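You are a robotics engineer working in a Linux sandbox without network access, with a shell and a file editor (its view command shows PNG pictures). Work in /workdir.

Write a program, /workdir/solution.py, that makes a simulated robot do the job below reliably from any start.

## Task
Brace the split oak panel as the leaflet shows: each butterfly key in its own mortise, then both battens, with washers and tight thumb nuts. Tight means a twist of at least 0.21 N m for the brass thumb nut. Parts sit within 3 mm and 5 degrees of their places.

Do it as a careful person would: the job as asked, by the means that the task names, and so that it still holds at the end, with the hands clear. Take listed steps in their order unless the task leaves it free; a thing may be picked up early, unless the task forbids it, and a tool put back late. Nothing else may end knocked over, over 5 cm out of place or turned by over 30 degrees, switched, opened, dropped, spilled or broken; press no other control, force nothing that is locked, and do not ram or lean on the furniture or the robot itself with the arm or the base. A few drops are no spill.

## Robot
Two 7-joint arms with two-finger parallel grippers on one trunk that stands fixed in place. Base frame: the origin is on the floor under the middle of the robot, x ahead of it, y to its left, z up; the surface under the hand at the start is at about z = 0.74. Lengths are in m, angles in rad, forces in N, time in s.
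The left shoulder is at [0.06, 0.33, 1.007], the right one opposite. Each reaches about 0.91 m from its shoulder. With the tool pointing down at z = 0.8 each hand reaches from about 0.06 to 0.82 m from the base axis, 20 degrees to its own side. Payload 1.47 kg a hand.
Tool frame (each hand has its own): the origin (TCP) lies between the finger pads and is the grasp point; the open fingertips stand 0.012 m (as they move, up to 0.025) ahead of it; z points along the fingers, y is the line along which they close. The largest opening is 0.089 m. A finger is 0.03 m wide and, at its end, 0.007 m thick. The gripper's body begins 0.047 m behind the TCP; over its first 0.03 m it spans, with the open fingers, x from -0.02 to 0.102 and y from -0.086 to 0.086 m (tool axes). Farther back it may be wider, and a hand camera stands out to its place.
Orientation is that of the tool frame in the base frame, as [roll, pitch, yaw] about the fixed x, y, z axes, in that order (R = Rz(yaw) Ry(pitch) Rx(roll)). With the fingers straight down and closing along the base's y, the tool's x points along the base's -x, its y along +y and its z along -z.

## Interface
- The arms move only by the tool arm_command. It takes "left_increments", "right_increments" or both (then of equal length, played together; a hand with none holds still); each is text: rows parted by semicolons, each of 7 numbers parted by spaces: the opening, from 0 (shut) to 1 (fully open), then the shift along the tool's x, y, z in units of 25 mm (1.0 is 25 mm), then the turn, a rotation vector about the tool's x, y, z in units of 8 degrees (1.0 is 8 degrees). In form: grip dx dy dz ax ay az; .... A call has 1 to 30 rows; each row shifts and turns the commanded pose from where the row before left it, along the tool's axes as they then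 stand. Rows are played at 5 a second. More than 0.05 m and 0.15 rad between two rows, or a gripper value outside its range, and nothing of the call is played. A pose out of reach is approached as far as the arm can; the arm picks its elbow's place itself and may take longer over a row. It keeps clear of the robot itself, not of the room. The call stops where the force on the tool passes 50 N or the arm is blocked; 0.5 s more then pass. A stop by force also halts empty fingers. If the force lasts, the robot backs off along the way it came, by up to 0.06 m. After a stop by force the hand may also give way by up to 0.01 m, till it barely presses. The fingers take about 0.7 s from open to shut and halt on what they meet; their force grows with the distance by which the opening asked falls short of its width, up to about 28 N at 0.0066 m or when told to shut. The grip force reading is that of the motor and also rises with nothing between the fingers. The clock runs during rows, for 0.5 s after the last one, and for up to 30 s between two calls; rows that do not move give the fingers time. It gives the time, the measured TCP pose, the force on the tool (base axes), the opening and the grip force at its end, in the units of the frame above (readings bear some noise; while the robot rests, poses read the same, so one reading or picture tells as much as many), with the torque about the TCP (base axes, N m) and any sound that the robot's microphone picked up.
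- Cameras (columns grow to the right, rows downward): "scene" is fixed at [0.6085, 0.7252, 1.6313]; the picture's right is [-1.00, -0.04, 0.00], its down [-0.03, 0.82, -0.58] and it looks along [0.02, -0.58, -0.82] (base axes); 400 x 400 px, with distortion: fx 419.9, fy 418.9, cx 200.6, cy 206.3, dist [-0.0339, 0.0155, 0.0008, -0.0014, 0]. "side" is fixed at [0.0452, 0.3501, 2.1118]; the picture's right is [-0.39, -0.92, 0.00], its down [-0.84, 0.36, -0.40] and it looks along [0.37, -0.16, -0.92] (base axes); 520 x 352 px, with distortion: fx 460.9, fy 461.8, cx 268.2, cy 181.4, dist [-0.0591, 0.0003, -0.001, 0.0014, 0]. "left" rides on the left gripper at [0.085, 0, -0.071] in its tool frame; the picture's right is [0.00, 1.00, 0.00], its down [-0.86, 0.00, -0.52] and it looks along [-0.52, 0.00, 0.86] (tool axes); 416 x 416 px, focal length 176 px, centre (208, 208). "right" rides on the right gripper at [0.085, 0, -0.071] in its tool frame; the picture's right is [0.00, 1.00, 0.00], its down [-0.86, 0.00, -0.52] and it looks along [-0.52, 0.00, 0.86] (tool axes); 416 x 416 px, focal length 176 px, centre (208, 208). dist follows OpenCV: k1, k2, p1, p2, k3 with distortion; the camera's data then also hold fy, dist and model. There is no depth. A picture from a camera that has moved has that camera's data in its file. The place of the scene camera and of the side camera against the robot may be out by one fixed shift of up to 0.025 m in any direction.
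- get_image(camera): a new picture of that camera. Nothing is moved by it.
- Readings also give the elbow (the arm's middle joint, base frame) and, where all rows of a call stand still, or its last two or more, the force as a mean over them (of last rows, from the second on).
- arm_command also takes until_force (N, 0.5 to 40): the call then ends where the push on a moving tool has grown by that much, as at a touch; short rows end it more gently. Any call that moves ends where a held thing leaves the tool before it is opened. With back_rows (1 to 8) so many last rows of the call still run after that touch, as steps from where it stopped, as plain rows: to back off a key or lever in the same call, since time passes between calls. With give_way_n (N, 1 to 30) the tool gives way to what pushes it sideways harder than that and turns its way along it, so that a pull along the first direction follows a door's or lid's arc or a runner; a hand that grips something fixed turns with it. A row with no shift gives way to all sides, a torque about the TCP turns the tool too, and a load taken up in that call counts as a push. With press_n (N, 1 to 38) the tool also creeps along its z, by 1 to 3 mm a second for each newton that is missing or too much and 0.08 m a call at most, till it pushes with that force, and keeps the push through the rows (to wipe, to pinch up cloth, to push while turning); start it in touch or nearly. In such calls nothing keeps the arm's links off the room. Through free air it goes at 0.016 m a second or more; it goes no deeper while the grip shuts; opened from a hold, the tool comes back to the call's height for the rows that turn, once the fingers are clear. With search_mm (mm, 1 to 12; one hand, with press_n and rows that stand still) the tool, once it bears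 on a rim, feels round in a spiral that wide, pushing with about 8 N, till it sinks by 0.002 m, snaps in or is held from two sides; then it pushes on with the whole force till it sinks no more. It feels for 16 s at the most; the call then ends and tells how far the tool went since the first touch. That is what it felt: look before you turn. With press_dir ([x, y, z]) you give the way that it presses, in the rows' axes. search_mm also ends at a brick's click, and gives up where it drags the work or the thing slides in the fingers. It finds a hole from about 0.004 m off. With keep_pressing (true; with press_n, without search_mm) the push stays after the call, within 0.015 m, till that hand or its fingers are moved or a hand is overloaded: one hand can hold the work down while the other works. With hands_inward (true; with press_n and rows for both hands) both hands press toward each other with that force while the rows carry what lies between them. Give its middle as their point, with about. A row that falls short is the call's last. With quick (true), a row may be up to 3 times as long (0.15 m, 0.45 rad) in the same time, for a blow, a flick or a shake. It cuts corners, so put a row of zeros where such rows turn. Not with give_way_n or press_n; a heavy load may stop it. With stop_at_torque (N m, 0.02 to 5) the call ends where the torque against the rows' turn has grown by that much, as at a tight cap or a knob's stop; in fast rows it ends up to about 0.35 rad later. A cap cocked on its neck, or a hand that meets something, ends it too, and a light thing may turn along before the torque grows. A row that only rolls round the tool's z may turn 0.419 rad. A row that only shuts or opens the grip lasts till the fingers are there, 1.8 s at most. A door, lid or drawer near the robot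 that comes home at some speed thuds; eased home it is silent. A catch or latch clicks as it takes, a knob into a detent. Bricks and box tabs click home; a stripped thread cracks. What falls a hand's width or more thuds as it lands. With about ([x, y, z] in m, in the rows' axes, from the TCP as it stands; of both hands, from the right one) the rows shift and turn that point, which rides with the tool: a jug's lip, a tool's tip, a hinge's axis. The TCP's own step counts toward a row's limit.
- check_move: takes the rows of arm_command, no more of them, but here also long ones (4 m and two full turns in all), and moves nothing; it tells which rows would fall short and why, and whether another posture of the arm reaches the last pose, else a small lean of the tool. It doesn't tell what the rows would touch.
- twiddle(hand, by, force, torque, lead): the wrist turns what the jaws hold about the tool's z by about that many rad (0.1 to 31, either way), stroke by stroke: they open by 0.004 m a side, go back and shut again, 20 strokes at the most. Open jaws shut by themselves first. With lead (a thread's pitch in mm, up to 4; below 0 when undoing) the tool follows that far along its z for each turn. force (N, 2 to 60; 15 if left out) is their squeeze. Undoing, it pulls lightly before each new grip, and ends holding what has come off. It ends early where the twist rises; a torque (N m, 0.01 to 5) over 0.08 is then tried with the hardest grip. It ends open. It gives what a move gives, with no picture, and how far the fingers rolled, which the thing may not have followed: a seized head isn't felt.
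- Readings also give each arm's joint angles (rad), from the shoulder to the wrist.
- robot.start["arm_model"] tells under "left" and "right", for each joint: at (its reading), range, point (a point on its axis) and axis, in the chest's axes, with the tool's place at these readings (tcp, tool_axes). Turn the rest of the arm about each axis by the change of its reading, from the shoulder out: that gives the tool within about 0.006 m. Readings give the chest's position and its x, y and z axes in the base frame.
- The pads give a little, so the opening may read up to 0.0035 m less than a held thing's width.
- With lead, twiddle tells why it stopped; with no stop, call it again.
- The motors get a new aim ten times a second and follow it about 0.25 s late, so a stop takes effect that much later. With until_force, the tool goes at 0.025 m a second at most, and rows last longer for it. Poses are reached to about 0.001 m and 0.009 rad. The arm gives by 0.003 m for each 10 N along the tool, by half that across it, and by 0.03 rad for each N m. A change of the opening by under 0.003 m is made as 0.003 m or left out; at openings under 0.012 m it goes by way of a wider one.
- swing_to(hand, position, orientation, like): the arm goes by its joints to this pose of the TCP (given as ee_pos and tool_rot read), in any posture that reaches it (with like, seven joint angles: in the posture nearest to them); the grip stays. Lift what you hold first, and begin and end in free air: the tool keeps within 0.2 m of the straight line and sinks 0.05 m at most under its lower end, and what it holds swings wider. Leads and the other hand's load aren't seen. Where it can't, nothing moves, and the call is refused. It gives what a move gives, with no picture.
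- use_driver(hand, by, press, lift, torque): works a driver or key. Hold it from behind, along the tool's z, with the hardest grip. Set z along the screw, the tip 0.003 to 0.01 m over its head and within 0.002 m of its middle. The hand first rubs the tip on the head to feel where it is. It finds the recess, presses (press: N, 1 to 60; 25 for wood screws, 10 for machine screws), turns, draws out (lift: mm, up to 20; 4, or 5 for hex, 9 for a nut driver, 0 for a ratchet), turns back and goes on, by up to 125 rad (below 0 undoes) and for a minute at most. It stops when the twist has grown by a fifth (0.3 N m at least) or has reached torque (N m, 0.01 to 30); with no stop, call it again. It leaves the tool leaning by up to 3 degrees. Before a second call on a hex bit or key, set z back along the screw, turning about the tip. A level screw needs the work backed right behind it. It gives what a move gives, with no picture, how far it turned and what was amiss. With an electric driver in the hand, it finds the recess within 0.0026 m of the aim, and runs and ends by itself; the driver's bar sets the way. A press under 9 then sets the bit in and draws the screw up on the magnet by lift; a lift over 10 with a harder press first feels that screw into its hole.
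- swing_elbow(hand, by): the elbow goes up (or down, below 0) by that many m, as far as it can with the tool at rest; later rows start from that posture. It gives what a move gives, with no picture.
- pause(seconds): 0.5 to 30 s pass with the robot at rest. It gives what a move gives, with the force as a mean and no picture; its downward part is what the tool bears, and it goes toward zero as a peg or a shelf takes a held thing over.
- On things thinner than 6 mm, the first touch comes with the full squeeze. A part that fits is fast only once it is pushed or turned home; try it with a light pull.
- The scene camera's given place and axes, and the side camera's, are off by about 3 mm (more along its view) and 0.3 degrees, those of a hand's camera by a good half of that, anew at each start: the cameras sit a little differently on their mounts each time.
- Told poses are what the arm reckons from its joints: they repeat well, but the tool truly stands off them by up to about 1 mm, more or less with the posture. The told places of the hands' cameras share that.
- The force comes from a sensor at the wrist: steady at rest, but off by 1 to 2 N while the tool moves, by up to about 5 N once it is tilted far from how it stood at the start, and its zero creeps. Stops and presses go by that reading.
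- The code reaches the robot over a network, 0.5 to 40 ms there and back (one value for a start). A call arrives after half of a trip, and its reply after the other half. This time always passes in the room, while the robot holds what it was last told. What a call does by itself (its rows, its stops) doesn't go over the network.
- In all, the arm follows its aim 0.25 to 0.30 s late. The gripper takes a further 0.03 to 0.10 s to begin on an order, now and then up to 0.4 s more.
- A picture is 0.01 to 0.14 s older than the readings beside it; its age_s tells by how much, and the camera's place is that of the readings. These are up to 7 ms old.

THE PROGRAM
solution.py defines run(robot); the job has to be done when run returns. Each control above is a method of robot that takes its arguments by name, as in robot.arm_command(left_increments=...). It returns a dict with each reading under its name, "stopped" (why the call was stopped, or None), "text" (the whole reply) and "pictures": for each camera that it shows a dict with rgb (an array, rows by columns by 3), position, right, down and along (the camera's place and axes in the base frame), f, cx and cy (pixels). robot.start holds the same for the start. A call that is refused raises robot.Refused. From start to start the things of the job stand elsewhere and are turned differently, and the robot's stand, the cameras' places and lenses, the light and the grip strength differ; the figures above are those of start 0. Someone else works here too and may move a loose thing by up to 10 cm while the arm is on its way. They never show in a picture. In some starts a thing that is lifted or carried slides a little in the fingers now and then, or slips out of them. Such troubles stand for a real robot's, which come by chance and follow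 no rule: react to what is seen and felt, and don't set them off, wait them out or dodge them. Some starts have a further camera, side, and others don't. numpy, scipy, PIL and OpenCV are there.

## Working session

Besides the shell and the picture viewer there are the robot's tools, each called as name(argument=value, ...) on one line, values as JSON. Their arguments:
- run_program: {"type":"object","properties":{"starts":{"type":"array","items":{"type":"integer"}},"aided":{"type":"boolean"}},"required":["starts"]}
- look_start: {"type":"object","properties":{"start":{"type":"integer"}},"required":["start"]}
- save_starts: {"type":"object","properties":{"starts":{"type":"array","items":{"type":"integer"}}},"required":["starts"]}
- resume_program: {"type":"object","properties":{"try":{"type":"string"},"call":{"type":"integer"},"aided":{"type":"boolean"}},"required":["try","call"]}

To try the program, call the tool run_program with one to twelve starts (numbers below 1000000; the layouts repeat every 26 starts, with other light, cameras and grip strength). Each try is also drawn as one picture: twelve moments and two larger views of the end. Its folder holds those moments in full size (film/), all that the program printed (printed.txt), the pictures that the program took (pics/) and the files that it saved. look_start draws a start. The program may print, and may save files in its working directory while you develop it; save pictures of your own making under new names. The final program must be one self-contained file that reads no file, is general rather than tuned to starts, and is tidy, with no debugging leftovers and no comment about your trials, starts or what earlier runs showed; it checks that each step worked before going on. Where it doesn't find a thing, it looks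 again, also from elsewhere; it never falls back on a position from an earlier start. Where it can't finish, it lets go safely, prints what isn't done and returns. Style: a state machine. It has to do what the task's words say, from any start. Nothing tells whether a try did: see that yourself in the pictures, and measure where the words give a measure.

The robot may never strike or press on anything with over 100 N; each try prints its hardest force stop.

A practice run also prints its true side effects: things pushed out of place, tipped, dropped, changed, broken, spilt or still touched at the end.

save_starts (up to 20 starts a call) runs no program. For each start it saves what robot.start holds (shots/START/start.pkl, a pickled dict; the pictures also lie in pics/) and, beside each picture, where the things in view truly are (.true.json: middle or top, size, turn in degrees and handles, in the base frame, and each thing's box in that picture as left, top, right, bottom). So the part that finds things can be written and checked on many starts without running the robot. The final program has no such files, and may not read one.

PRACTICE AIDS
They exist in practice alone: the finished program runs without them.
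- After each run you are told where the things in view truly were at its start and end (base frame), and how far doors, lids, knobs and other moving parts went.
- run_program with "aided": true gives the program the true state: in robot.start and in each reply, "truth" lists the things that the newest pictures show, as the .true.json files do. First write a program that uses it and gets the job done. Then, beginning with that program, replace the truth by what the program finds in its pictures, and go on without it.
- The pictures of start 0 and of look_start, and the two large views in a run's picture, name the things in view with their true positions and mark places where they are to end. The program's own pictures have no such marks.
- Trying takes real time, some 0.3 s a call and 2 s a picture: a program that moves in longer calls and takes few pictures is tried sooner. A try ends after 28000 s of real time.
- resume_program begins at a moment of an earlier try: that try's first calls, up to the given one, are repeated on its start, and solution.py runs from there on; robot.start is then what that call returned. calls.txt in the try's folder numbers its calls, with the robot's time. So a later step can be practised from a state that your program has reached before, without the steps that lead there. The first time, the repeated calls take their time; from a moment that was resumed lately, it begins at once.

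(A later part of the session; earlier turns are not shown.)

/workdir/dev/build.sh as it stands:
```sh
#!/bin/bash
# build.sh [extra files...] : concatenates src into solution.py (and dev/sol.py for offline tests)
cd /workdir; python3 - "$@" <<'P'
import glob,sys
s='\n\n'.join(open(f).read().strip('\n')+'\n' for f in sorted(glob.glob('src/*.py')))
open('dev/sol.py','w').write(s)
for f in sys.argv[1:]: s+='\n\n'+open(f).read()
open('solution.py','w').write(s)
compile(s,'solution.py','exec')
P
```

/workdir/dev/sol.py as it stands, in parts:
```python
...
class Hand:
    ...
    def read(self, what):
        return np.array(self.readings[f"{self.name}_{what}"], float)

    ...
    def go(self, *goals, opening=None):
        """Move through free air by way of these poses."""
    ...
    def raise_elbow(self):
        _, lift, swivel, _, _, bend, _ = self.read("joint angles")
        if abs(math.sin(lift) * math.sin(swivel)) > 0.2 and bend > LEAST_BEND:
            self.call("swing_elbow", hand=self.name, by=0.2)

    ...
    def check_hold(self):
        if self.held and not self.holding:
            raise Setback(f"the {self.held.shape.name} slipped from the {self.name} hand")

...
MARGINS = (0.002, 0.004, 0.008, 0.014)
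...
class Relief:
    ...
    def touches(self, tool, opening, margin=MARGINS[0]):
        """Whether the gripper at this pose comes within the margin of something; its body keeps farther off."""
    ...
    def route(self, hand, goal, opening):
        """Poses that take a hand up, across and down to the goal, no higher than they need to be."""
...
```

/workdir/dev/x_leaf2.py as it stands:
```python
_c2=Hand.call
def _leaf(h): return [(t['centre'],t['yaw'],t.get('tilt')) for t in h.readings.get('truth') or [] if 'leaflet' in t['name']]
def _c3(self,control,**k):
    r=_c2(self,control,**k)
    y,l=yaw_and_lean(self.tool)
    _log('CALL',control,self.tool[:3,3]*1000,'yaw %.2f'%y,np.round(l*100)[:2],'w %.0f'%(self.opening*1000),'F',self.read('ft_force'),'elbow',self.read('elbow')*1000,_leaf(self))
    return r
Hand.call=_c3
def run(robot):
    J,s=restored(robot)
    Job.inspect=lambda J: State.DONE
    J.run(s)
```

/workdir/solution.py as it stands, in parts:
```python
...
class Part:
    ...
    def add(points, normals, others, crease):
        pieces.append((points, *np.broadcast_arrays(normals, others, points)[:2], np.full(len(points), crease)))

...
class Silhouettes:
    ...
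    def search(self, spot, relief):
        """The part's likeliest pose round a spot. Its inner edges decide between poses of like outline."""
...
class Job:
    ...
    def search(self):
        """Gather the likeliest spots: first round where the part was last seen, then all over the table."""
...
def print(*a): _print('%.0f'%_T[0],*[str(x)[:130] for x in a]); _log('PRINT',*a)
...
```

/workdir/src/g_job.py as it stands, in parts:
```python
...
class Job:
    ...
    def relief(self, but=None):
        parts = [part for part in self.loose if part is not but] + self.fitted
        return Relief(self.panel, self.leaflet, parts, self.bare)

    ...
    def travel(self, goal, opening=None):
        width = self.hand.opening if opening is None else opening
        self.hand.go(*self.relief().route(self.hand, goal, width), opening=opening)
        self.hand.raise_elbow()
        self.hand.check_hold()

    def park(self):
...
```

```bash
cd /workdir; cut -c1-260 runs/036_start164/log.txt
```

```text
   0.0 #191 CHOOSE right 
   0.0 #191 PICK right 
 337.5 #192 CALL arm_command [ 892.  -175.2  824. ] yaw -3.11 [  3. -79.] w 42 F [-0.5  0.1  0.5] elbow [ 340.1 -249.1 1068.1] [([0.869, 0.105, 0.873], -90.0, 0)]
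 338.6 #193 CALL arm_command [ 891.8 -175.5  796. ] yaw -3.10 [  4. -80.] w 42 F [-0.3  0.1  0.8] elbow [ 344.1 -249.8 1050. ] [([0.869, 0.105, 0.873], -90.0, 0)]
 338.6 #193   settled [-0.5 -0.2 -0.2] [ 6.4  4.  -0.8] goal [ 892.3 -175.3  796.2]
 340.4 #194     r arm_com {'until_force': 4.0} pos [ 893.  -175.6  774.3] w 41.5 F [-0.5  0.2  0.8] Tz -0.040 yaw -3.099 j7 -0.23  
 340.4 #194 CALL arm_command [ 893.  -175.6  774.3] yaw -3.10 [  4. -80.] w 42 F [-0.5  0.2  0.8] elbow [ 345.9 -251.  1030.9] [([0.869, 0.105, 0.873], -90.0, 0)]
 341.3 #195 CALL arm_command [ 894.4 -176.1  778.3] yaw -3.10 [  4. -81.] w 14 F [-0.2 -0.5  4.4] elbow [ 346.  -252.2 1033. ] [([0.869, 0.105, 0.873], -90.0, 0)]
 342.7 #196     r arm_com {'until_force': 12.0} pos [ 893.3 -176.1  786.2] w 13.3 F [-0.6  0.3  0.6] Tz -0.060 yaw -3.098 j7 -0.22  
 342.7 #196 CALL arm_command [ 893.3 -176.1  786.2] yaw -3.10 [  4. -80.] w 13 F [-0.6  0.3  0.6] elbow [ 344.9 -251.  1040.9] [([0.869, 0.105, 0.873], -90.0, 0)]
 342.7 #196   grip small key [ 903.1 -174.9  751. ] tilt 0 yaw -12 sc 0.90 r w18 t0.80 r-0.00 skew0.25 u-7 d3.6 o24 c4.77 STAGE
 342.7 #196 SET_DOWN right 
 342.7 #196   landing lean [0.0, 0.81, 0.0] small key [360.  40. 751.] tilt 0 yaw -30 sc 0.00
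 350.9 #197 CALL arm_command [352.8  48.2 834.6] yaw 2.61 [-41. -70.] w 10 F [-0.2  0.2  0.8] elbow [  75.2 -173.  1260.1] []
 351.8 #198 CALL arm_command [353.1  47.3 795. ] yaw 2.62 [-41. -70.] w 10 F [-0.4  0.1  0.7] elbow [  75.7 -149.9 1243.9] []
 351.8 #198 PRINT set_down: the small key slipped from the right hand
 351.8 #198 RECOVER right 
 352.8 #199 CALL arm_command [353.   47.4 795. ] yaw 2.62 [-41. -70.] w 20 F [-0.5  0.   0.8] elbow [  75.7 -149.9 1243.9] []
 353.7 #200 CALL arm_command [352.9  47.9 829.8] yaw 2.62 [-41. -70.] w 20 F [-0.3  0.2  0.6] elbow [  76.  -170.8 1258. ] []
 353.7 #200 CHOOSE right 
 353.7 #200 SEARCH right 
 358.1 #201 CALL arm_command [ 358.7 -540.8 1047.3] yaw 3.14 [0. 1.] w 20 F [-0.4  0.3  1.5] elbow [ -28.  -580.9 1140. ] []
 359.9 #202     SWING r swing_elbow [1.08, -1.21, -0.92, 2.09, -0.9, 1.9, 0.26] -> [-0.13, -0.42, -0.4, 2.18, -0.16, 1.36, -0.45] tool moved [ 0.3 -0.5  0.4] None 1.8s
 359.9 #202 CALL swing_elbow [ 359.  -540.3 1046.9] yaw 3.14 [0. 0.] w 20 F [-1.1  0.2  1. ] elbow [ -17.  -340.9 1294.1] []
 361.1 #203     SWING r swing_to [-0.13, -0.42, -0.4, 2.18, -0.16, 1.36, -0.45] -> [-0.56, -0.38, -0.04, 2.19, -0.02, 1.33, -0.59] tool moved [ 1.1 -0.2  0.6] None 1.2s
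 361.1 #203 CALL swing_to [ 360.1 -540.1 1046.3] yaw 3.14 [-0.  0.] w 20 F [-0.6  0.2  0.9] elbow [   7.2 -300.  1298. ] []
 365.0 #204 CALL arm_command [323.7  77.2 922.3] yaw 2.38 [-27. -29.] w 89 F [ 0.1 -0.7 -0.1] elbow [ -90.9  327.1 1263.9] []
 366.1 #205     SWING l swing_elbow [0.19, -0.66, 0.64, 2.8, 0.69, 0.59, -0.49] -> [0.48, -0.58, 0.33, 2.83, 0.35, 0.49, -0.25] tool moved [-0.6 -1.1  0.9] None 1.1s
 366.1 #205 CALL swing_elbow [324.3  78.1 921.3] yaw 2.38 [-27. -29.] w 89 F [ 0.2 -0.9 -0.2] elbow [ -54.1  370.1 1279. ] []
 366.1 #206 CALL get_image [324.3  78.1 921.3] yaw 2.38 [-27. -29.] w 89 F [ 0.2 -0.9 -0.2] elbow [ -54.1  370.1 1279. ] []
 366.1 #206   look 0 searchD
 368.1 #207 CALL arm_command [243.1 155.5 937.2] yaw 2.38 [-10. -11.] w 89 F [ 0.3 -0.2 -0.4] elbow [-135.1  416.9 1214.1] []
 369.1 #208     SWING l swing_elbow [0.48, -0.97, 0.26, 2.88, 0.26, 1.08, -0.22] -> [0.63, -0.95, 0.12, 2.88, 0.12, 1.06, -0.1] tool moved [ 0.1  0.4 -0.1] None 1.0s
 369.1 #208 CALL swing_elbow [242.9 155.2 937.3] yaw 2.38 [-10. -11.] w 89 F [ 0.3 -0.6 -0.1] elbow [-112.  448. 1220.] []
 369.1 #209 CALL get_image [242.9 155.2 937.3] yaw 2.38 [-10. -11.] w 89 F [ 0.3 -0.6 -0.1] elbow [-112.  448. 1220.] []
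 369.1 #209   look 1 searchD
 369.1 #209   leads [[342.0, 27.0], [393.0, -207.0], [333.0, -207.0]]
 369.1 #209 SEARCH left 
 369.1 #209   leads [[342.0, 27.0], [393.0, -207.0], [333.0, -207.0]]
```

```bash
cd /workdir && python3 dev/resume.py 034_start164 199 choose dev/x_leaf2.py
```

```text
/workdir/runs/034_start164/s_0199_choose.pkl.gz
```

resume_program(try="034_start164", call=199, aided=true)

```text
start 164: the program ran to its end; ended at 352 s after 4 calls; force stops 0; side effects: none; picture: runs/037_start164/film.png
truly, at the start (base frame, m): small butterfly key middle [0.828, -0.168, 0.751], turned 79.0 degrees; large butterfly key middle [0.664, 0.422, 0.751], turned -142.0 degrees; medium butterfly key middle [0.818, 0.461, 0.751], turned 94.0 degrees; extra large butterfly key middle [0.661, -0.213, 0.751], turned -1.0 degrees; pale batten middle [0.482, 0.349, 0.749], turned -77.0 degrees; pale batten middle [0.434, -0.127, 0.749], turned -95.0 degrees; thick white washer middle [0.714, 0.185, 0.744], turned -99.0 degrees; thick white washer middle [0.46, 0.446, 0.744], turned 176.0 degrees; thick white washer middle [0.729, 0.14, 0.744], turned 4.0 degrees; thick white washer middle [0.73, 0.237, 0.744], turned -177.0 degrees; brass thumb nut middle [0.325, 0.27, 0.748], turned -130.0 degrees; brass thumb nut middle [0.747, 0.456, 0.748], turned 69.0 degrees; brass thumb nut middle [0.621, -0.117, 0.748], turned 175.0 degrees; brass thumb nut middle [0.707, -0.059, 0.748], turned 110.0 degrees; gilt capital middle [0.384, -0.288, 0.748], turned -90.0 degrees; gilt capital middle [0.444, -0.288, 0.748], turned -90.0 degrees
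truly, at the end (base frame, m): small butterfly key middle [0.901, -0.18, 0.751], turned 92.0 degrees; large butterfly key middle [0.564, 0.153, 0.772], turned 90.0 degrees; medium butterfly key middle [0.564, 0.094, 0.772], turned -90.0 degrees; extra large butterfly key middle [0.564, -0.013, 0.772], turned 90.0 degrees; pale batten middle [0.482, 0.349, 0.749], turned -77.0 degrees; pale batten middle [0.434, -0.127, 0.749], turned -95.0 degrees; thick white washer middle [0.714, 0.185, 0.744], turned -99.0 degrees; thick white washer middle [0.46, 0.446, 0.744], turned 176.0 degrees; thick white washer middle [0.727, 0.14, 0.744], turned 6.0 degrees; thick white washer middle [0.73, 0.237, 0.744], turned -177.0 degrees; brass thumb nut middle [0.325, 0.27, 0.748], turned -130.0 degrees; brass thumb nut middle [0.747, 0.456, 0.748], turned 69.0 degrees; brass thumb nut middle [0.621, -0.117, 0.748], turned 175.0 degrees; brass thumb nut middle [0.695, -0.056, 0.748], turned 110.0 degrees; gilt capital middle [0.564, -0.288, 0.748], turned -90.0 degrees; black column foot middle [0.564, -0.348, 0.747], turned -90.0 degrees
```

```bash
cd /workdir && cut -c1-260 runs/037_start164/log.txt
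```

```text
   0.0 #199 CHOOSE right 
   0.0 #199 SEARCH right 
 350.1 #200 CALL arm_command [ 830.7 -187.6  915.5] yaw -2.97 [ 10. -53.] w 89 F [-0.5 -0.1  0.9] elbow [ 303.8 -274.1 1168. ] [([0.833, 0.114, 0.873], -99.0, 0)]
 350.1 #201 CALL get_image [ 830.7 -187.6  915.5] yaw -2.97 [ 10. -53.] w 89 F [-0.5 -0.1  0.9] elbow [ 303.8 -274.1 1168. ] [([0.833, 0.114, 0.873], -99.0, 0)]
 350.1 #201   look 0 searchD
 351.7 #202 CALL arm_command [ 778.8 -197.7  915.3] yaw -2.95 [ 10. -53.] w 89 F [-0.8  0.1  0.2] elbow [ 266.9 -280.  1215. ] []
 351.7 #203 CALL get_image [ 778.8 -197.7  915.3] yaw -2.95 [ 10. -53.] w 89 F [-0.8  0.1  0.2] elbow [ 266.9 -280.  1215. ] []
 351.7 #203   look 1 searchD
 351.7 #203   leads [[893.0, -179.0], [788.0, -212.0], [665.0, -218.0]]
 351.7 #203 SEARCH right 
 351.7 #203   leads [[893.0, -179.0], [788.0, -212.0], [665.0, -218.0]]
```

```bash
cd /workdir && python3 - <<'E'
p='src/g_job.py'; s=open(p).read()
old='''        width = self.hand.opening if opening is None else opening
        self.hand.go(*self.relief().route(self.hand, goal, width), opening=opening)
        self.hand.raise_elbow()
        self.hand.check_hold()
'''
new='''        hand, relief = self.hand, self.relief()
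        width = hand.opening if opening is None else opening
        way = relief.route(hand, goal, width)
        if width > hand.opening + 0.003 and relief.touches(hand.tool, width, MARGINS[-1]):
            hand.go(way.pop(0))         # there is no room here to open the fingers, so rise first
        hand.go(*way, opening=opening)
        hand.raise_elbow()
        hand.check_hold()
'''
assert old in s
open(p,'w').write(s.replace(old,new))
E
python3 dev/resume.py 034_start164 199 choose dev/x_leaf2.py
```

```text
/workdir/runs/034_start164/s_0199_choose.pkl.gz
```

resume_program(try="034_start164", call=199, aided=true)

```text
start 164: the program ran to its end; ended at 352 s after 5 calls; force stops 0; side effects: none; picture: runs/038_start164/film.png
truly, at the start (base frame, m): small butterfly key middle [0.828, -0.168, 0.751], turned 79.0 degrees; large butterfly key middle [0.664, 0.422, 0.751], turned -142.0 degrees; medium butterfly key middle [0.818, 0.461, 0.751], turned 94.0 degrees; extra large butterfly key middle [0.661, -0.213, 0.751], turned -1.0 degrees; pale batten middle [0.482, 0.349, 0.749], turned -77.0 degrees; pale batten middle [0.434, -0.127, 0.749], turned -95.0 degrees; thick white washer middle [0.714, 0.185, 0.744], turned -99.0 degrees; thick white washer middle [0.46, 0.446, 0.744], turned 176.0 degrees; thick white washer middle [0.729, 0.14, 0.744], turned 4.0 degrees; thick white washer middle [0.73, 0.237, 0.744], turned -177.0 degrees; brass thumb nut middle [0.325, 0.27, 0.748], turned -130.0 degrees; brass thumb nut middle [0.747, 0.456, 0.748], turned 69.0 degrees; brass thumb nut middle [0.621, -0.117, 0.748], turned 175.0 degrees; brass thumb nut middle [0.707, -0.059, 0.748], turned 110.0 degrees; gilt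 capital middle [0.384, -0.288, 0.748], turned -90.0 degrees; gilt capital middle [0.444, -0.288, 0.748], turned -90.0 degrees
truly, at the end (base frame, m): small butterfly key middle [0.901, -0.18, 0.751], turned 92.0 degrees; large butterfly key middle [0.564, 0.153, 0.772], turned 90.0 degrees; medium butterfly key middle [0.564, 0.094, 0.772], turned -90.0 degrees; extra large butterfly key middle [0.564, -0.013, 0.772], turned 90.0 degrees; pale batten middle [0.482, 0.349, 0.749], turned -77.0 degrees; pale batten middle [0.434, -0.127, 0.749], turned -95.0 degrees; thick white washer middle [0.714, 0.185, 0.744], turned -99.0 degrees; thick white washer middle [0.46, 0.446, 0.744], turned 176.0 degrees; thick white washer middle [0.729, 0.14, 0.744], turned 4.0 degrees; thick white washer middle [0.73, 0.237, 0.744], turned -177.0 degrees; brass thumb nut middle [0.325, 0.27, 0.748], turned -130.0 degrees; brass thumb nut middle [0.747, 0.456, 0.748], turned 69.0 degrees; brass thumb nut middle [0.621, -0.117, 0.748], turned 175.0 degrees; brass thumb nut middle [0.707, -0.059, 0.748], turned 110.0 degrees; gilt capital middle [0.564, -0.288, 0.748], turned -90.0 degrees; black column foot middle [0.564, -0.348, 0.747], turned -90.0 degrees
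```

```bash
cd /workdir && cut -c1-260 runs/038_start164/log.txt
```

```text
   0.0 #199 CHOOSE right 
   0.0 #199 SEARCH right 
 348.5 #200 CALL arm_command [ 894.  -175.5 1027.9] yaw -3.10 [  3. -81.] w 24 F [-0.4  0.5  1.1] elbow [ 317.9 -260.1 1137.8] [([0.869, 0.105, 0.873], -90.0, 0)]
 350.8 #201 CALL arm_command [ 830.1 -187.2  914.5] yaw -2.96 [ 10. -53.] w 89 F [-0.5  0.3  0.7] elbow [ 303.9 -273.9 1167.9] [([0.869, 0.105, 0.873], -90.0, 0)]
 350.8 #202 CALL get_image [ 830.1 -187.2  914.5] yaw -2.96 [ 10. -53.] w 89 F [-0.5  0.3  0.7] elbow [ 303.9 -273.9 1167.9] [([0.869, 0.105, 0.873], -90.0, 0)]
 350.8 #202   look 0 searchD
 352.4 #203 CALL arm_command [ 779.1 -198.1  915.3] yaw -2.96 [ 10. -53.] w 89 F [-0.7  0.4  0.6] elbow [ 266.  -280.  1214.9] []
 352.4 #204 CALL get_image [ 779.1 -198.1  915.3] yaw -2.96 [ 10. -53.] w 89 F [-0.7  0.4  0.6] elbow [ 266.  -280.  1214.9] []
 352.4 #204   look 1 searchD
 352.4 #204   leads [[893.0, -179.0], [728.0, 19.0], [668.0, -11.0]]
 352.4 #204 SEARCH right 
 352.4 #204   leads [[893.0, -179.0], [728.0, 19.0], [668.0, -11.0]]
```

```bash
cd /workdir && dev/build.sh && cp -r src bak/src_039 && cat src/b_view.py src/d_parts.py
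```

```text
# --------------------------------------------------------------------------- pictures

CAMERA_MOUNT = np.array([[0.0, -0.8558, -0.5173, 0.085],      # a hand camera in its tool frame
                         [1.0, 0.0, 0.0, 0.0],
                         [0.0, -0.5173, 0.8558, -0.071],
                         [0.0, 0.0, 0.0, 1.0]])
GRIPPER_BODY_ROW = 340      # below this row a hand camera sees only its own gripper
TINTS = np.array([[1 / 3, 1, 0.5], [1 / 3, -1, 0.5], [1 / 3, 0, -1]], np.float32)  # light, red, yellow


class View:
    """A picture from a hand camera, with the tool's pose at that moment."""

    def __init__(self, picture, tool, opening, mount=CAMERA_MOUNT, cast=0.0):
        self.rgb = np.asarray(picture["rgb"], np.float32)
        self.focal = picture["f"]
        self.centre = np.array([picture["cx"], picture["cy"]]) - 0.5
        self.tool, self.opening, self.mount = tool, opening, mount
        self.cast = cast        # the tint that the oak has in this camera
        self.tint = np.log(cv2.GaussianBlur(self.rgb, (0, 0), 0.6) + 6.0) @ TINTS
        self.clear = np.zeros(self.rgb.shape[:2], np.uint8)
        self.clear[2:GRIPPER_BODY_ROW, 2:-2] = 1
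        for block in finger_blocks(opening):
            self.hide(apply(tool, block))

    @property
    def camera(self):
        return self.tool @ self.mount

    @cached_property
    def ground(self):
        """The prevailing tint round each pixel. Hidden pixels go alternately high and low, so they cancel."""
        scale, offset = np.float32([40, 250, 120]), np.float32([0, 100, 90])
        code = np.clip(self.tint * scale + offset, 1, 254).astype(np.uint8)
        rows, columns = np.nonzero(self.clear == 0)
        code[rows, columns] = ((rows + columns) % 2 * 255)[:, None]
        return (cv2.medianBlur(code, 81) + np.float32(0.5) - offset) / scale

    def project(self, points, camera=None):
        camera = self.camera if camera is None else camera
        local = (points - camera[:3, 3]) @ camera[:3, :3]
        return self.centre + self.focal * local[..., :2] / np.maximum(local[..., 2:], 1e-3)

    def hide(self, points):
        """Rule out the pixels covered by a convex thing with these corners."""
        pixels = np.clip(self.project(points), -3000, 3000)
        cv2.fillConvexPoly(self.clear, cv2.convexHull(np.round(pixels).astype(np.int32)), 0)

    def without(self, bodies):
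        """The same view with these convex things ruled out."""
        other = copy.copy(self)
        other.clear = self.clear.copy()
        other.__dict__.pop("ground", None)
        for corners in bodies:
            other.hide(corners)
        return other

    def sample(self, image, pixels, method=cv2.INTER_LINEAR):
        pixels = np.clip(pixels, -9, 9999).astype(np.float32)
        return cv2.remap(image, pixels.reshape(len(pixels), -1, 2), None, method).reshape(
            pixels.shape[:-1] + image.shape[2:])

    def sees(self, points):
        return self.sample(self.clear, self.project(points), cv2.INTER_NEAREST) > 0

    def from_above(self, image, grid, z):
        """An image laid on the level plane z, cell by cell, and which of the cells are in view."""
        pixels = self.project(grid.points(z))
        return self.sample(image, pixels), self.sample(self.clear, pixels, cv2.INTER_NEAREST) > 0


@dataclass(frozen=True)
class Grid:
    """Square cells over the table: rows go along x, columns along y."""
    x: float
    y: float
    rows: int
    columns: int
    cell: float

    @classmethod
    def around(cls, centre, half_x, half_y, cell):
        return cls(centre[0] - half_x, centre[1] - half_y,
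                   round(2 * half_x / cell) + 1, round(2 * half_y / cell) + 1, cell)

    def points(self, z):
        x, y = np.meshgrid(self.x + self.cell * np.arange(self.rows),
                           self.y + self.cell * np.arange(self.columns), indexing="ij")
        return np.stack([x, y, np.full_like(x, z)], axis=-1)

    def place(self, row, column):
        return np.array([self.x + row * self.cell, self.y + column * self.cell])

    def index(self, points):
        return (points[..., :2] - [self.x, self.y]) / self.cell

    def values(self, image, points):
        rows, columns = np.moveaxis(np.round(self.index(points)).astype(int), -1, 0)
        return image[np.clip(rows, 0, self.rows - 1), np.clip(columns, 0, self.columns - 1)]

    def depths(self, mask):
        """How far inside the mask each cell lies."""
        return cv2.distanceTransform(mask.astype(np.uint8), cv2.DIST_L2, 5) * self.cell

    def paint(self, polygons, value=1.0, image=None):
        image = np.zeros((self.rows, self.columns), np.float32) if image is None else image
        for polygon in polygons:
            corners = np.round(self.index(polygon)[:, ::-1] * 16).astype(np.int32)
            cv2.fillPoly(image, [corners], float(value), shift=4)
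        return image


def turned(polygon, yaw):
    return polygon @ flat(0, 0, 0, yaw)[:2, :2].T


# --------------------------------------------------------------------------- fitting edges

@dataclass
class Edges:
    """Short pieces of a thing's edges in its own frame, each with the normals of the two faces that meet in it."""
    points: np.ndarray
    normals: np.ndarray
    others: np.ndarray
    spacing: float
    creases: np.ndarray = None      # of a solid: whether a piece shows between two faces in view, or as an outline
                                    # without these, every piece shows, and its normal points from light to dark


def find_edges(view, edges, frame, reach):
    """Look across each edge piece, `reach` pixels each way, for the sharpest change of colour.

    Returns the pixels found, the edge normals in the picture and how sharp each change is.
    """
    points = apply(frame, edges.points)
    normals, others = edges.normals @ frame[:3, :3].T, edges.others @ frame[:3, :3].T
    tangents = unit(np.cross(others, normals))
    middle = view.project(points)
    along = view.project(points + tangents * edges.spacing / 2) - middle
    across = unit(along[:, ::-1] * [1, -1])
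    across *= np.sign(np.sum(across * (view.project(points + normals * 1e-3) - middle), axis=1))[:, None]
    step, lag = 0.25, 4
    offsets = np.arange(-reach - step * (lag + 1), reach + step * (lag + 1.5), step)
    pixels = (middle[:, None, None] + offsets[:, None, None] * across[:, None, None]
              + np.linspace(-0.8, 0.8, 5)[:, None] * along[:, None, None])
    profile = np.sqrt(np.maximum(view.sample(view.rgb, pixels, cv2.INTER_CUBIC).mean(axis=2), 1.0))
    change = profile[:, :-2 * lag] - profile[:, 2 * lag:]
    if edges.creases is None:
        sharpness = change @ [0.8, 0.6, -0.2]
    else:
        grey = change.mean(axis=2, keepdims=True)
        sharpness = np.sqrt(3 * grey[..., 0] ** 2 + 6 * np.sum((change - grey) ** 2, axis=2))
    offsets = offsets[lag:-lag]
    best = np.argmax(sharpness[:, 1:-1] * (1 - 0.3 * (offsets[1:-1] / reach) ** 2), axis=1) + 1
    before, peak, after = (sharpness[np.arange(len(best)), best + k] for k in (-1, 0, 1))
    bend = np.minimum(before - 2 * peak + after, -1e-6)
    found = offsets[best] + step * np.clip((before - after) / (2 * bend), -1, 1)
    usable = view.sample(view.clear, middle[:, None] + np.array([-2.0, 0.0, 2.0])[:, None] * across[:, None],
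                         cv2.INTER_NEAREST).all(axis=1)
    if edges.creases is not None:
        sight = unit(view.camera[:3, 3] - points)
        usable &= sum(np.sum(sight * faces, axis=1) > 0.12 for faces in (normals, others)) == 1 + edges.creases
        usable &= np.abs(np.sum(sight * tangents, axis=1)) < 0.9
    return middle + found[:, None] * across, across, np.where(usable, np.maximum(peak, 1e-3), 0.0)


def solve(residuals, values, spread, rounds=4):
    """Robust Gauss-Newton. `residuals` gives pixel errors and their weights; `spread` holds values near 0."""
    for _ in range(rounds):
        errors, weights = residuals(values)
        slopes = np.column_stack([(residuals(values + 1e-5 * axis)[0] - errors) / 1e-5
                                  for axis in np.eye(len(values))])
        scale = max(0.4, 1.5 * np.median(np.abs(errors[weights > 0]))) if np.any(weights > 0) else 1.0
        weights = weights / (1 + (errors / scale) ** 2) ** 2 / scale ** 2
        values = values - np.linalg.solve(slopes.T @ (slopes * weights[:, None]) + np.diag(spread ** -2.0),
                                          slopes.T @ (weights * errors) + values / spread ** 2)
    return values


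def edge_weights(sharpness, faint):
    return np.where(sharpness > faint, np.minimum(sharpness / (4 * faint), 1.0), 0.0)


@dataclass
class Fit:
    frame: np.ndarray
    match: float        # the share of the edges in view that lie where the fit puts them
    seen: float         # the share of the edges that is in view


def fit_pose(views, edges, frame, spread, reaches, faint=0.25, in_hand=False):
    """Move `frame`, within `spread` (shifts and turns in its own axes), till its edges meet the pictures'.

    The frame of a thing `in_hand` is given in the tool's frame.
    """
    def frames(v):
        return [(view.tool if in_hand else np.eye(4)) @ frame @ pose(v[:3], v[3:]) for view in views]

    def residuals(v):
        return np.concatenate([np.sum((view.project(apply(there, edges.points)) - pixels) * across, axis=1)
                               for view, there, (pixels, across, _) in zip(views, frames(v), found)]), weights

    values = np.zeros(6)
    for turn, reach in enumerate((*reaches, 3.0)):
        found = [find_edges(view, edges, there, reach) for view, there in zip(views, frames(values))]
        sharpness = np.concatenate([each[2] for each in found])
        weights = edge_weights(sharpness, faint)
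        if turn < len(reaches):
            values = solve(residuals, values, np.array(spread, float))
    good = (np.abs(residuals(values)[0]) < 1.0) & (sharpness > faint)
    return Fit(frame @ pose(values[:3], values[3:]), good.sum() / max(np.sum(sharpness > 0), 1),
               float(np.mean(sharpness > 0)))
# --------------------------------------------------------------------------- the loose parts

@dataclass(eq=False)
class Part:
    shape: Shape
    frame: np.ndarray
    score: float = 0.0
    inspected: bool = False         # whether its frame comes from a close look from all sides

    @property
    def position(self):
        return apply(self.frame, self.shape.middle)[:2]

    @property
    def tilt(self):
        return angle_between(self.frame[:3, 2], UP)

    def corners(self, grow=0.0):
        """The corners of a convex body round the part."""
        rim = outline(self.shape)
        rim = rim + grow * np.sign(rim)
        return apply(self.frame, np.vstack([at_height(rim, 0.0), at_height(rim, self.shape.height)]))

    @property
    def footprint(self):
        return cv2.convexHull(np.float32(self.corners()[:, :2]))[:, 0]


def likeness(kind, contrast):
    """How well a tint, taken against the ground round it, suits the top of a part of this kind."""
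    light, red, yellow = np.moveaxis(contrast, -1, 0)
    if kind == "key":
        return (ramp(red + 0.3 * light, 0.02, 0.07) * ramp(light, 0.65, 0.45)
                * ramp(red, 0.45, 0.3) * ramp(yellow, 0.5, 0.35))
    if kind == "batten":
        return ramp(light, 0.2, 0.45) * ramp(yellow, 0.5, 0.35) * ramp(yellow, -0.1, 0.0)
    if kind == "washer":
        return ramp(light, 0.35, 0.7) * ramp(yellow, 0.0, -0.08)
    return ramp(yellow + 0.5 * light, 0.3, 0.5) * ramp(yellow, -0.1, 0.03) * ramp(red, 0.45, 0.3)


def evidence(views, kind, grid, z):
    """Blend the views on the plane z: likeness, and the edges' directions as doubled angles."""
    total, weights = np.zeros((grid.rows, grid.columns, 3), np.float32), 0.0
    for view in views:
        tint, seen = view.from_above(view.tint, grid, z)
        ground, _ = view.from_above(view.ground, grid, z)
        down, across = (cv2.Sobel(tint * np.float32([1, 2, 0.7]), -1, *order, scale=1 / 8)
                        for order in ((0, 1), (1, 0)))
        a, b, c = (np.sum(p * q, axis=2) for p, q in ((down, down), (down, across), (across, across)))
        strength = a + c + (grid.cell * 9) ** 2
        rays = unit(grid.points(z) - view.camera[:3, 3])
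        weight = (cv2.erode(seen.astype(np.uint8), None) * rays[..., 2] ** 4).astype(np.float32)[..., None]
        total += weight * np.dstack([likeness(kind, tint - ground), (a - c) / strength, 2 * b / strength])
        weights = weights + weight
    return total / (weights + 0.01)


def template(shape, yaw, cell):
    """What `evidence` shows of a part's top: like inside and unlike round it, with edges between."""
    reach = cell * math.ceil((math.hypot(shape.length, shape.width) / 2 + 0.008) / cell)
    fine = Grid.around((0, 0), reach + cell / 3, reach + cell / 3, cell / 3)
    top = fine.paint([turned(outline(shape), yaw)])
    fine.paint([turned(circle(shape.bore) + middle, yaw) for middle in bores(shape)], 0.0, top)
    solid = top.astype(np.uint8)
    depth = fine.depths(solid) - fine.depths(1 - solid)
    inside, outside = (depth > 0.001) & (depth < 0.008), (depth < -0.001) & (depth > -0.007)
    down, across = np.gradient(cv2.GaussianBlur(top, (0, 0), 1.5))
    slope = np.hypot(down, across) + 1e-9
    layers = np.dstack([inside / inside.sum() - outside / outside.sum(),
                        (down ** 2 - across ** 2) / slope / slope.sum(), 2 * down * across / slope / slope.sum()])
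    return 9 * cv2.resize(layers.astype(np.float32), None, fx=1 / 3, fy=1 / 3, interpolation=cv2.INTER_AREA)


def match(views, shapes, grid, base=TABLE_Z):
    """Where parts of these shapes, all of one kind, may lie on the level `base`: best first, none overlapping."""
    layers = cv2.split(evidence(views, shapes[0].kind, grid, base + shapes[0].height))
    found = []
    for shape in shapes:
        yaws = np.linspace(0, math.pi, 1 if shape.round else round(shape.length / grid.cell), endpoint=False)
        best, best_yaw = np.zeros_like(layers[0]), np.zeros_like(layers[0])
        for yaw in yaws:
            like, *edge = (cv2.filter2D(layer, -1, kernel, borderType=cv2.BORDER_CONSTANT)
                           for layer, kernel in zip(layers, cv2.split(template(shape, yaw, grid.cell))))
            score = np.sqrt(np.maximum(like, 0) * np.maximum(sum(edge), 0))
            best_yaw[score > best], best = yaw, np.maximum(score, best)
        for row, column in zip(*np.nonzero((best == cv2.dilate(best, np.ones((9, 9)))) & (best > 0.25))):
            found.append(Part(shape, flat(*grid.place(row, column), base, best_yaw[row, column]), best[row, column]))
    kept = []
    for part in sorted(found, key=lambda part: -part.score):
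        if not any(overlap(part, other) for other in kept):
            kept.append(part)
    return kept


def overlap(part, other):
    hulls = [each.footprint * 1000 for each in (part, other)]
    return cv2.intersectConvexConvex(*hulls)[0] > 0.15 * min(map(cv2.contourArea, hulls))


def sorted_out(finds, shapes):
    """Of these finds, the best set that has each shape at most as often as it is listed.

    Finds that overlap are one and the same thing: a nut that glints also passes for a washer.
    """
    things = []
    for part in sorted(finds, key=lambda part: -part.score):
        thing = next((thing for thing in things if any(overlap(part, other) for other in thing.values())), None)
        if thing is None:
            things.append({part.shape: part})
        else:
            thing.setdefault(part.shape, part)
    scores = [[thing[shape].score if shape in thing else 0.0 for thing in things] for shape in shapes]
    return [things[j][shapes[i]] for i, j in zip(*linear_sum_assignment(scores, maximize=True)) if scores[i][j]]


@lru_cache(maxsize=None)
def part_edges(shape, spacing=0.003):
    """A part's rims, bores and upright corners. Of a bevel, the middle makes the outline."""
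    def ring(diameter):
        return circle(diameter, round(math.pi * diameter / spacing) + 2)

    def add(points, normals, others, crease):
        pieces.append((points, *np.broadcast_arrays(normals, others, points)[:2], np.full(len(points), crease)))

    pieces = []
    body = ring(shape.length) if shape.round else outline(shape)
    rims = [(body, shape.collar, -1, shape.bevel), (body, shape.height, 1, shape.bevel)]
    rims += [(ring(shape.bore)[::-1] + middle, z, cap, 0.0)
             for middle in bores(shape) for z, cap in ((0.0, -1), (shape.height, 1))]
    for (rim, z, cap, bevel), crease in product(rims, (False, True)):
        margin = 0.002 if bevel and not shape.round else 0.0
        points, normals = along_edges(rim, z - cap * bevel * (1 if crease else 0.5), spacing, margin)
        add(points - normals * bevel * (0 if crease else 0.5), normals, cap * UP, crease)
    if shape.collar:        # its rim shows only from underneath
        points, normals = along_edges(ring(COLLAR_WIDTH), 0.0005, spacing)
        add(points, unit(normals - 0.3 * UP), -UP, True)
    sides = along_edges(body, 0.0, 1.0)[1]
    levels = np.arange(shape.collar + 0.004, shape.height - 0.003, spacing)
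    for corner, before, after in zip(body, np.roll(sides, 1, axis=0), sides):
        if np.cross(before, after)[2] > 0:
            add(np.array([[*corner, z] for z in levels]), before, after, False)
    points, normals, others, creases = map(np.concatenate, zip(*pieces))
    return Edges(points, normals, others, spacing * 0.7, creases)


def bore_error(view, frame):
    """How far along a batten in this frame the darkest spot of its top lies from one of its holes."""
    along = np.arange(-0.085, 0.085, 0.001)
    lines = apply(frame, np.array([[[x, y, BATTEN.height] for y in (-0.007, 0.0, 0.007)] for x in along]))
    left, middle, right = view.sample(view.tint[..., 0], view.project(lines)).T
    darkness = gaussian_filter((np.minimum(left, right) - middle) * view.sees(lines).all(axis=1), 2.0)
    return abs(abs(along[darkness.argmax()]) - STUD_X)


def bare_table(views, panel, grid):
    """For each cell, how surely it shows the bare wood of the table that the panel lies on."""
    around = apply(panel, along_edges(rectangle(*np.add(PANEL_SIZE, 0.14)), -PANEL_HEIGHT, 0.004)[0])
    total, weights = 0.0, 0.02
    for view in views:
        samples = view.sample(view.ground, view.project(around))[view.sees(around)]
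        if len(samples) >= 20:
            tint, seen = view.from_above(view.tint, grid, TABLE_Z)
            bare = np.all(np.abs(tint - np.median(samples, axis=0)) < [0.55, 0.06, 0.13], axis=2)
            weight = seen * unit(grid.points(TABLE_Z) - view.camera[:3, 3])[..., 2] ** 4
            total, weights = total + weight * bare, weights + weight
    return cv2.medianBlur(np.float32(np.zeros((grid.rows, grid.columns)) + total / weights), 5)
```

```bash
cd /workdir && wc solution.py && awk 'length>120' solution.py | wc -l && (python3 -m pyflakes solution.py 2>&1 | head); python3 - <<'E'
import ast,re,collections
s=open('/workdir/solution.py').read(); t=ast.parse(s)
names=set()
for n in ast.walk(t):
    if isinstance(n,(ast.FunctionDef,ast.ClassDef)): names.add(n.name)
    if isinstance(n,ast.Name) and isinstance(n.ctx,ast.Store): names.add(n.id)
    if isinstance(n,ast.Attribute) and isinstance(n.ctx,ast.Store): names.add(n.attr)
    if isinstance(n,ast.alias): names.add(n.asname or n.name)
    if isinstance(n,ast.arg): names.add(n.arg)
print('used once:',[n for n in sorted(names) if len(re.findall(r'\b'+re.escape(n)+r'\b',s))<2])
print([l for l in s.split('\n') if re.search(r'open\(|pickle|truth|debug|trial|start \d|TODO|import os|\.json|\.png',l)])
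print([l.strip() for l in s.split('\n') if 'print(' in l])
E
```

```text
  2116  12378 105641 solution.py
0
python3.13: No module named pyflakes
used once: ['check', 'choose', 'finish', 'inspect', 'locate', 'recover', 'set_down', 'survey', 'tighten']
[]
['def footprint(self):', 'print(f"{state.name.lower()}: {setback}")', 'print(f"the {self.sought.name} is not to be found")', 'print(f"not done: the {place.name}")']
```

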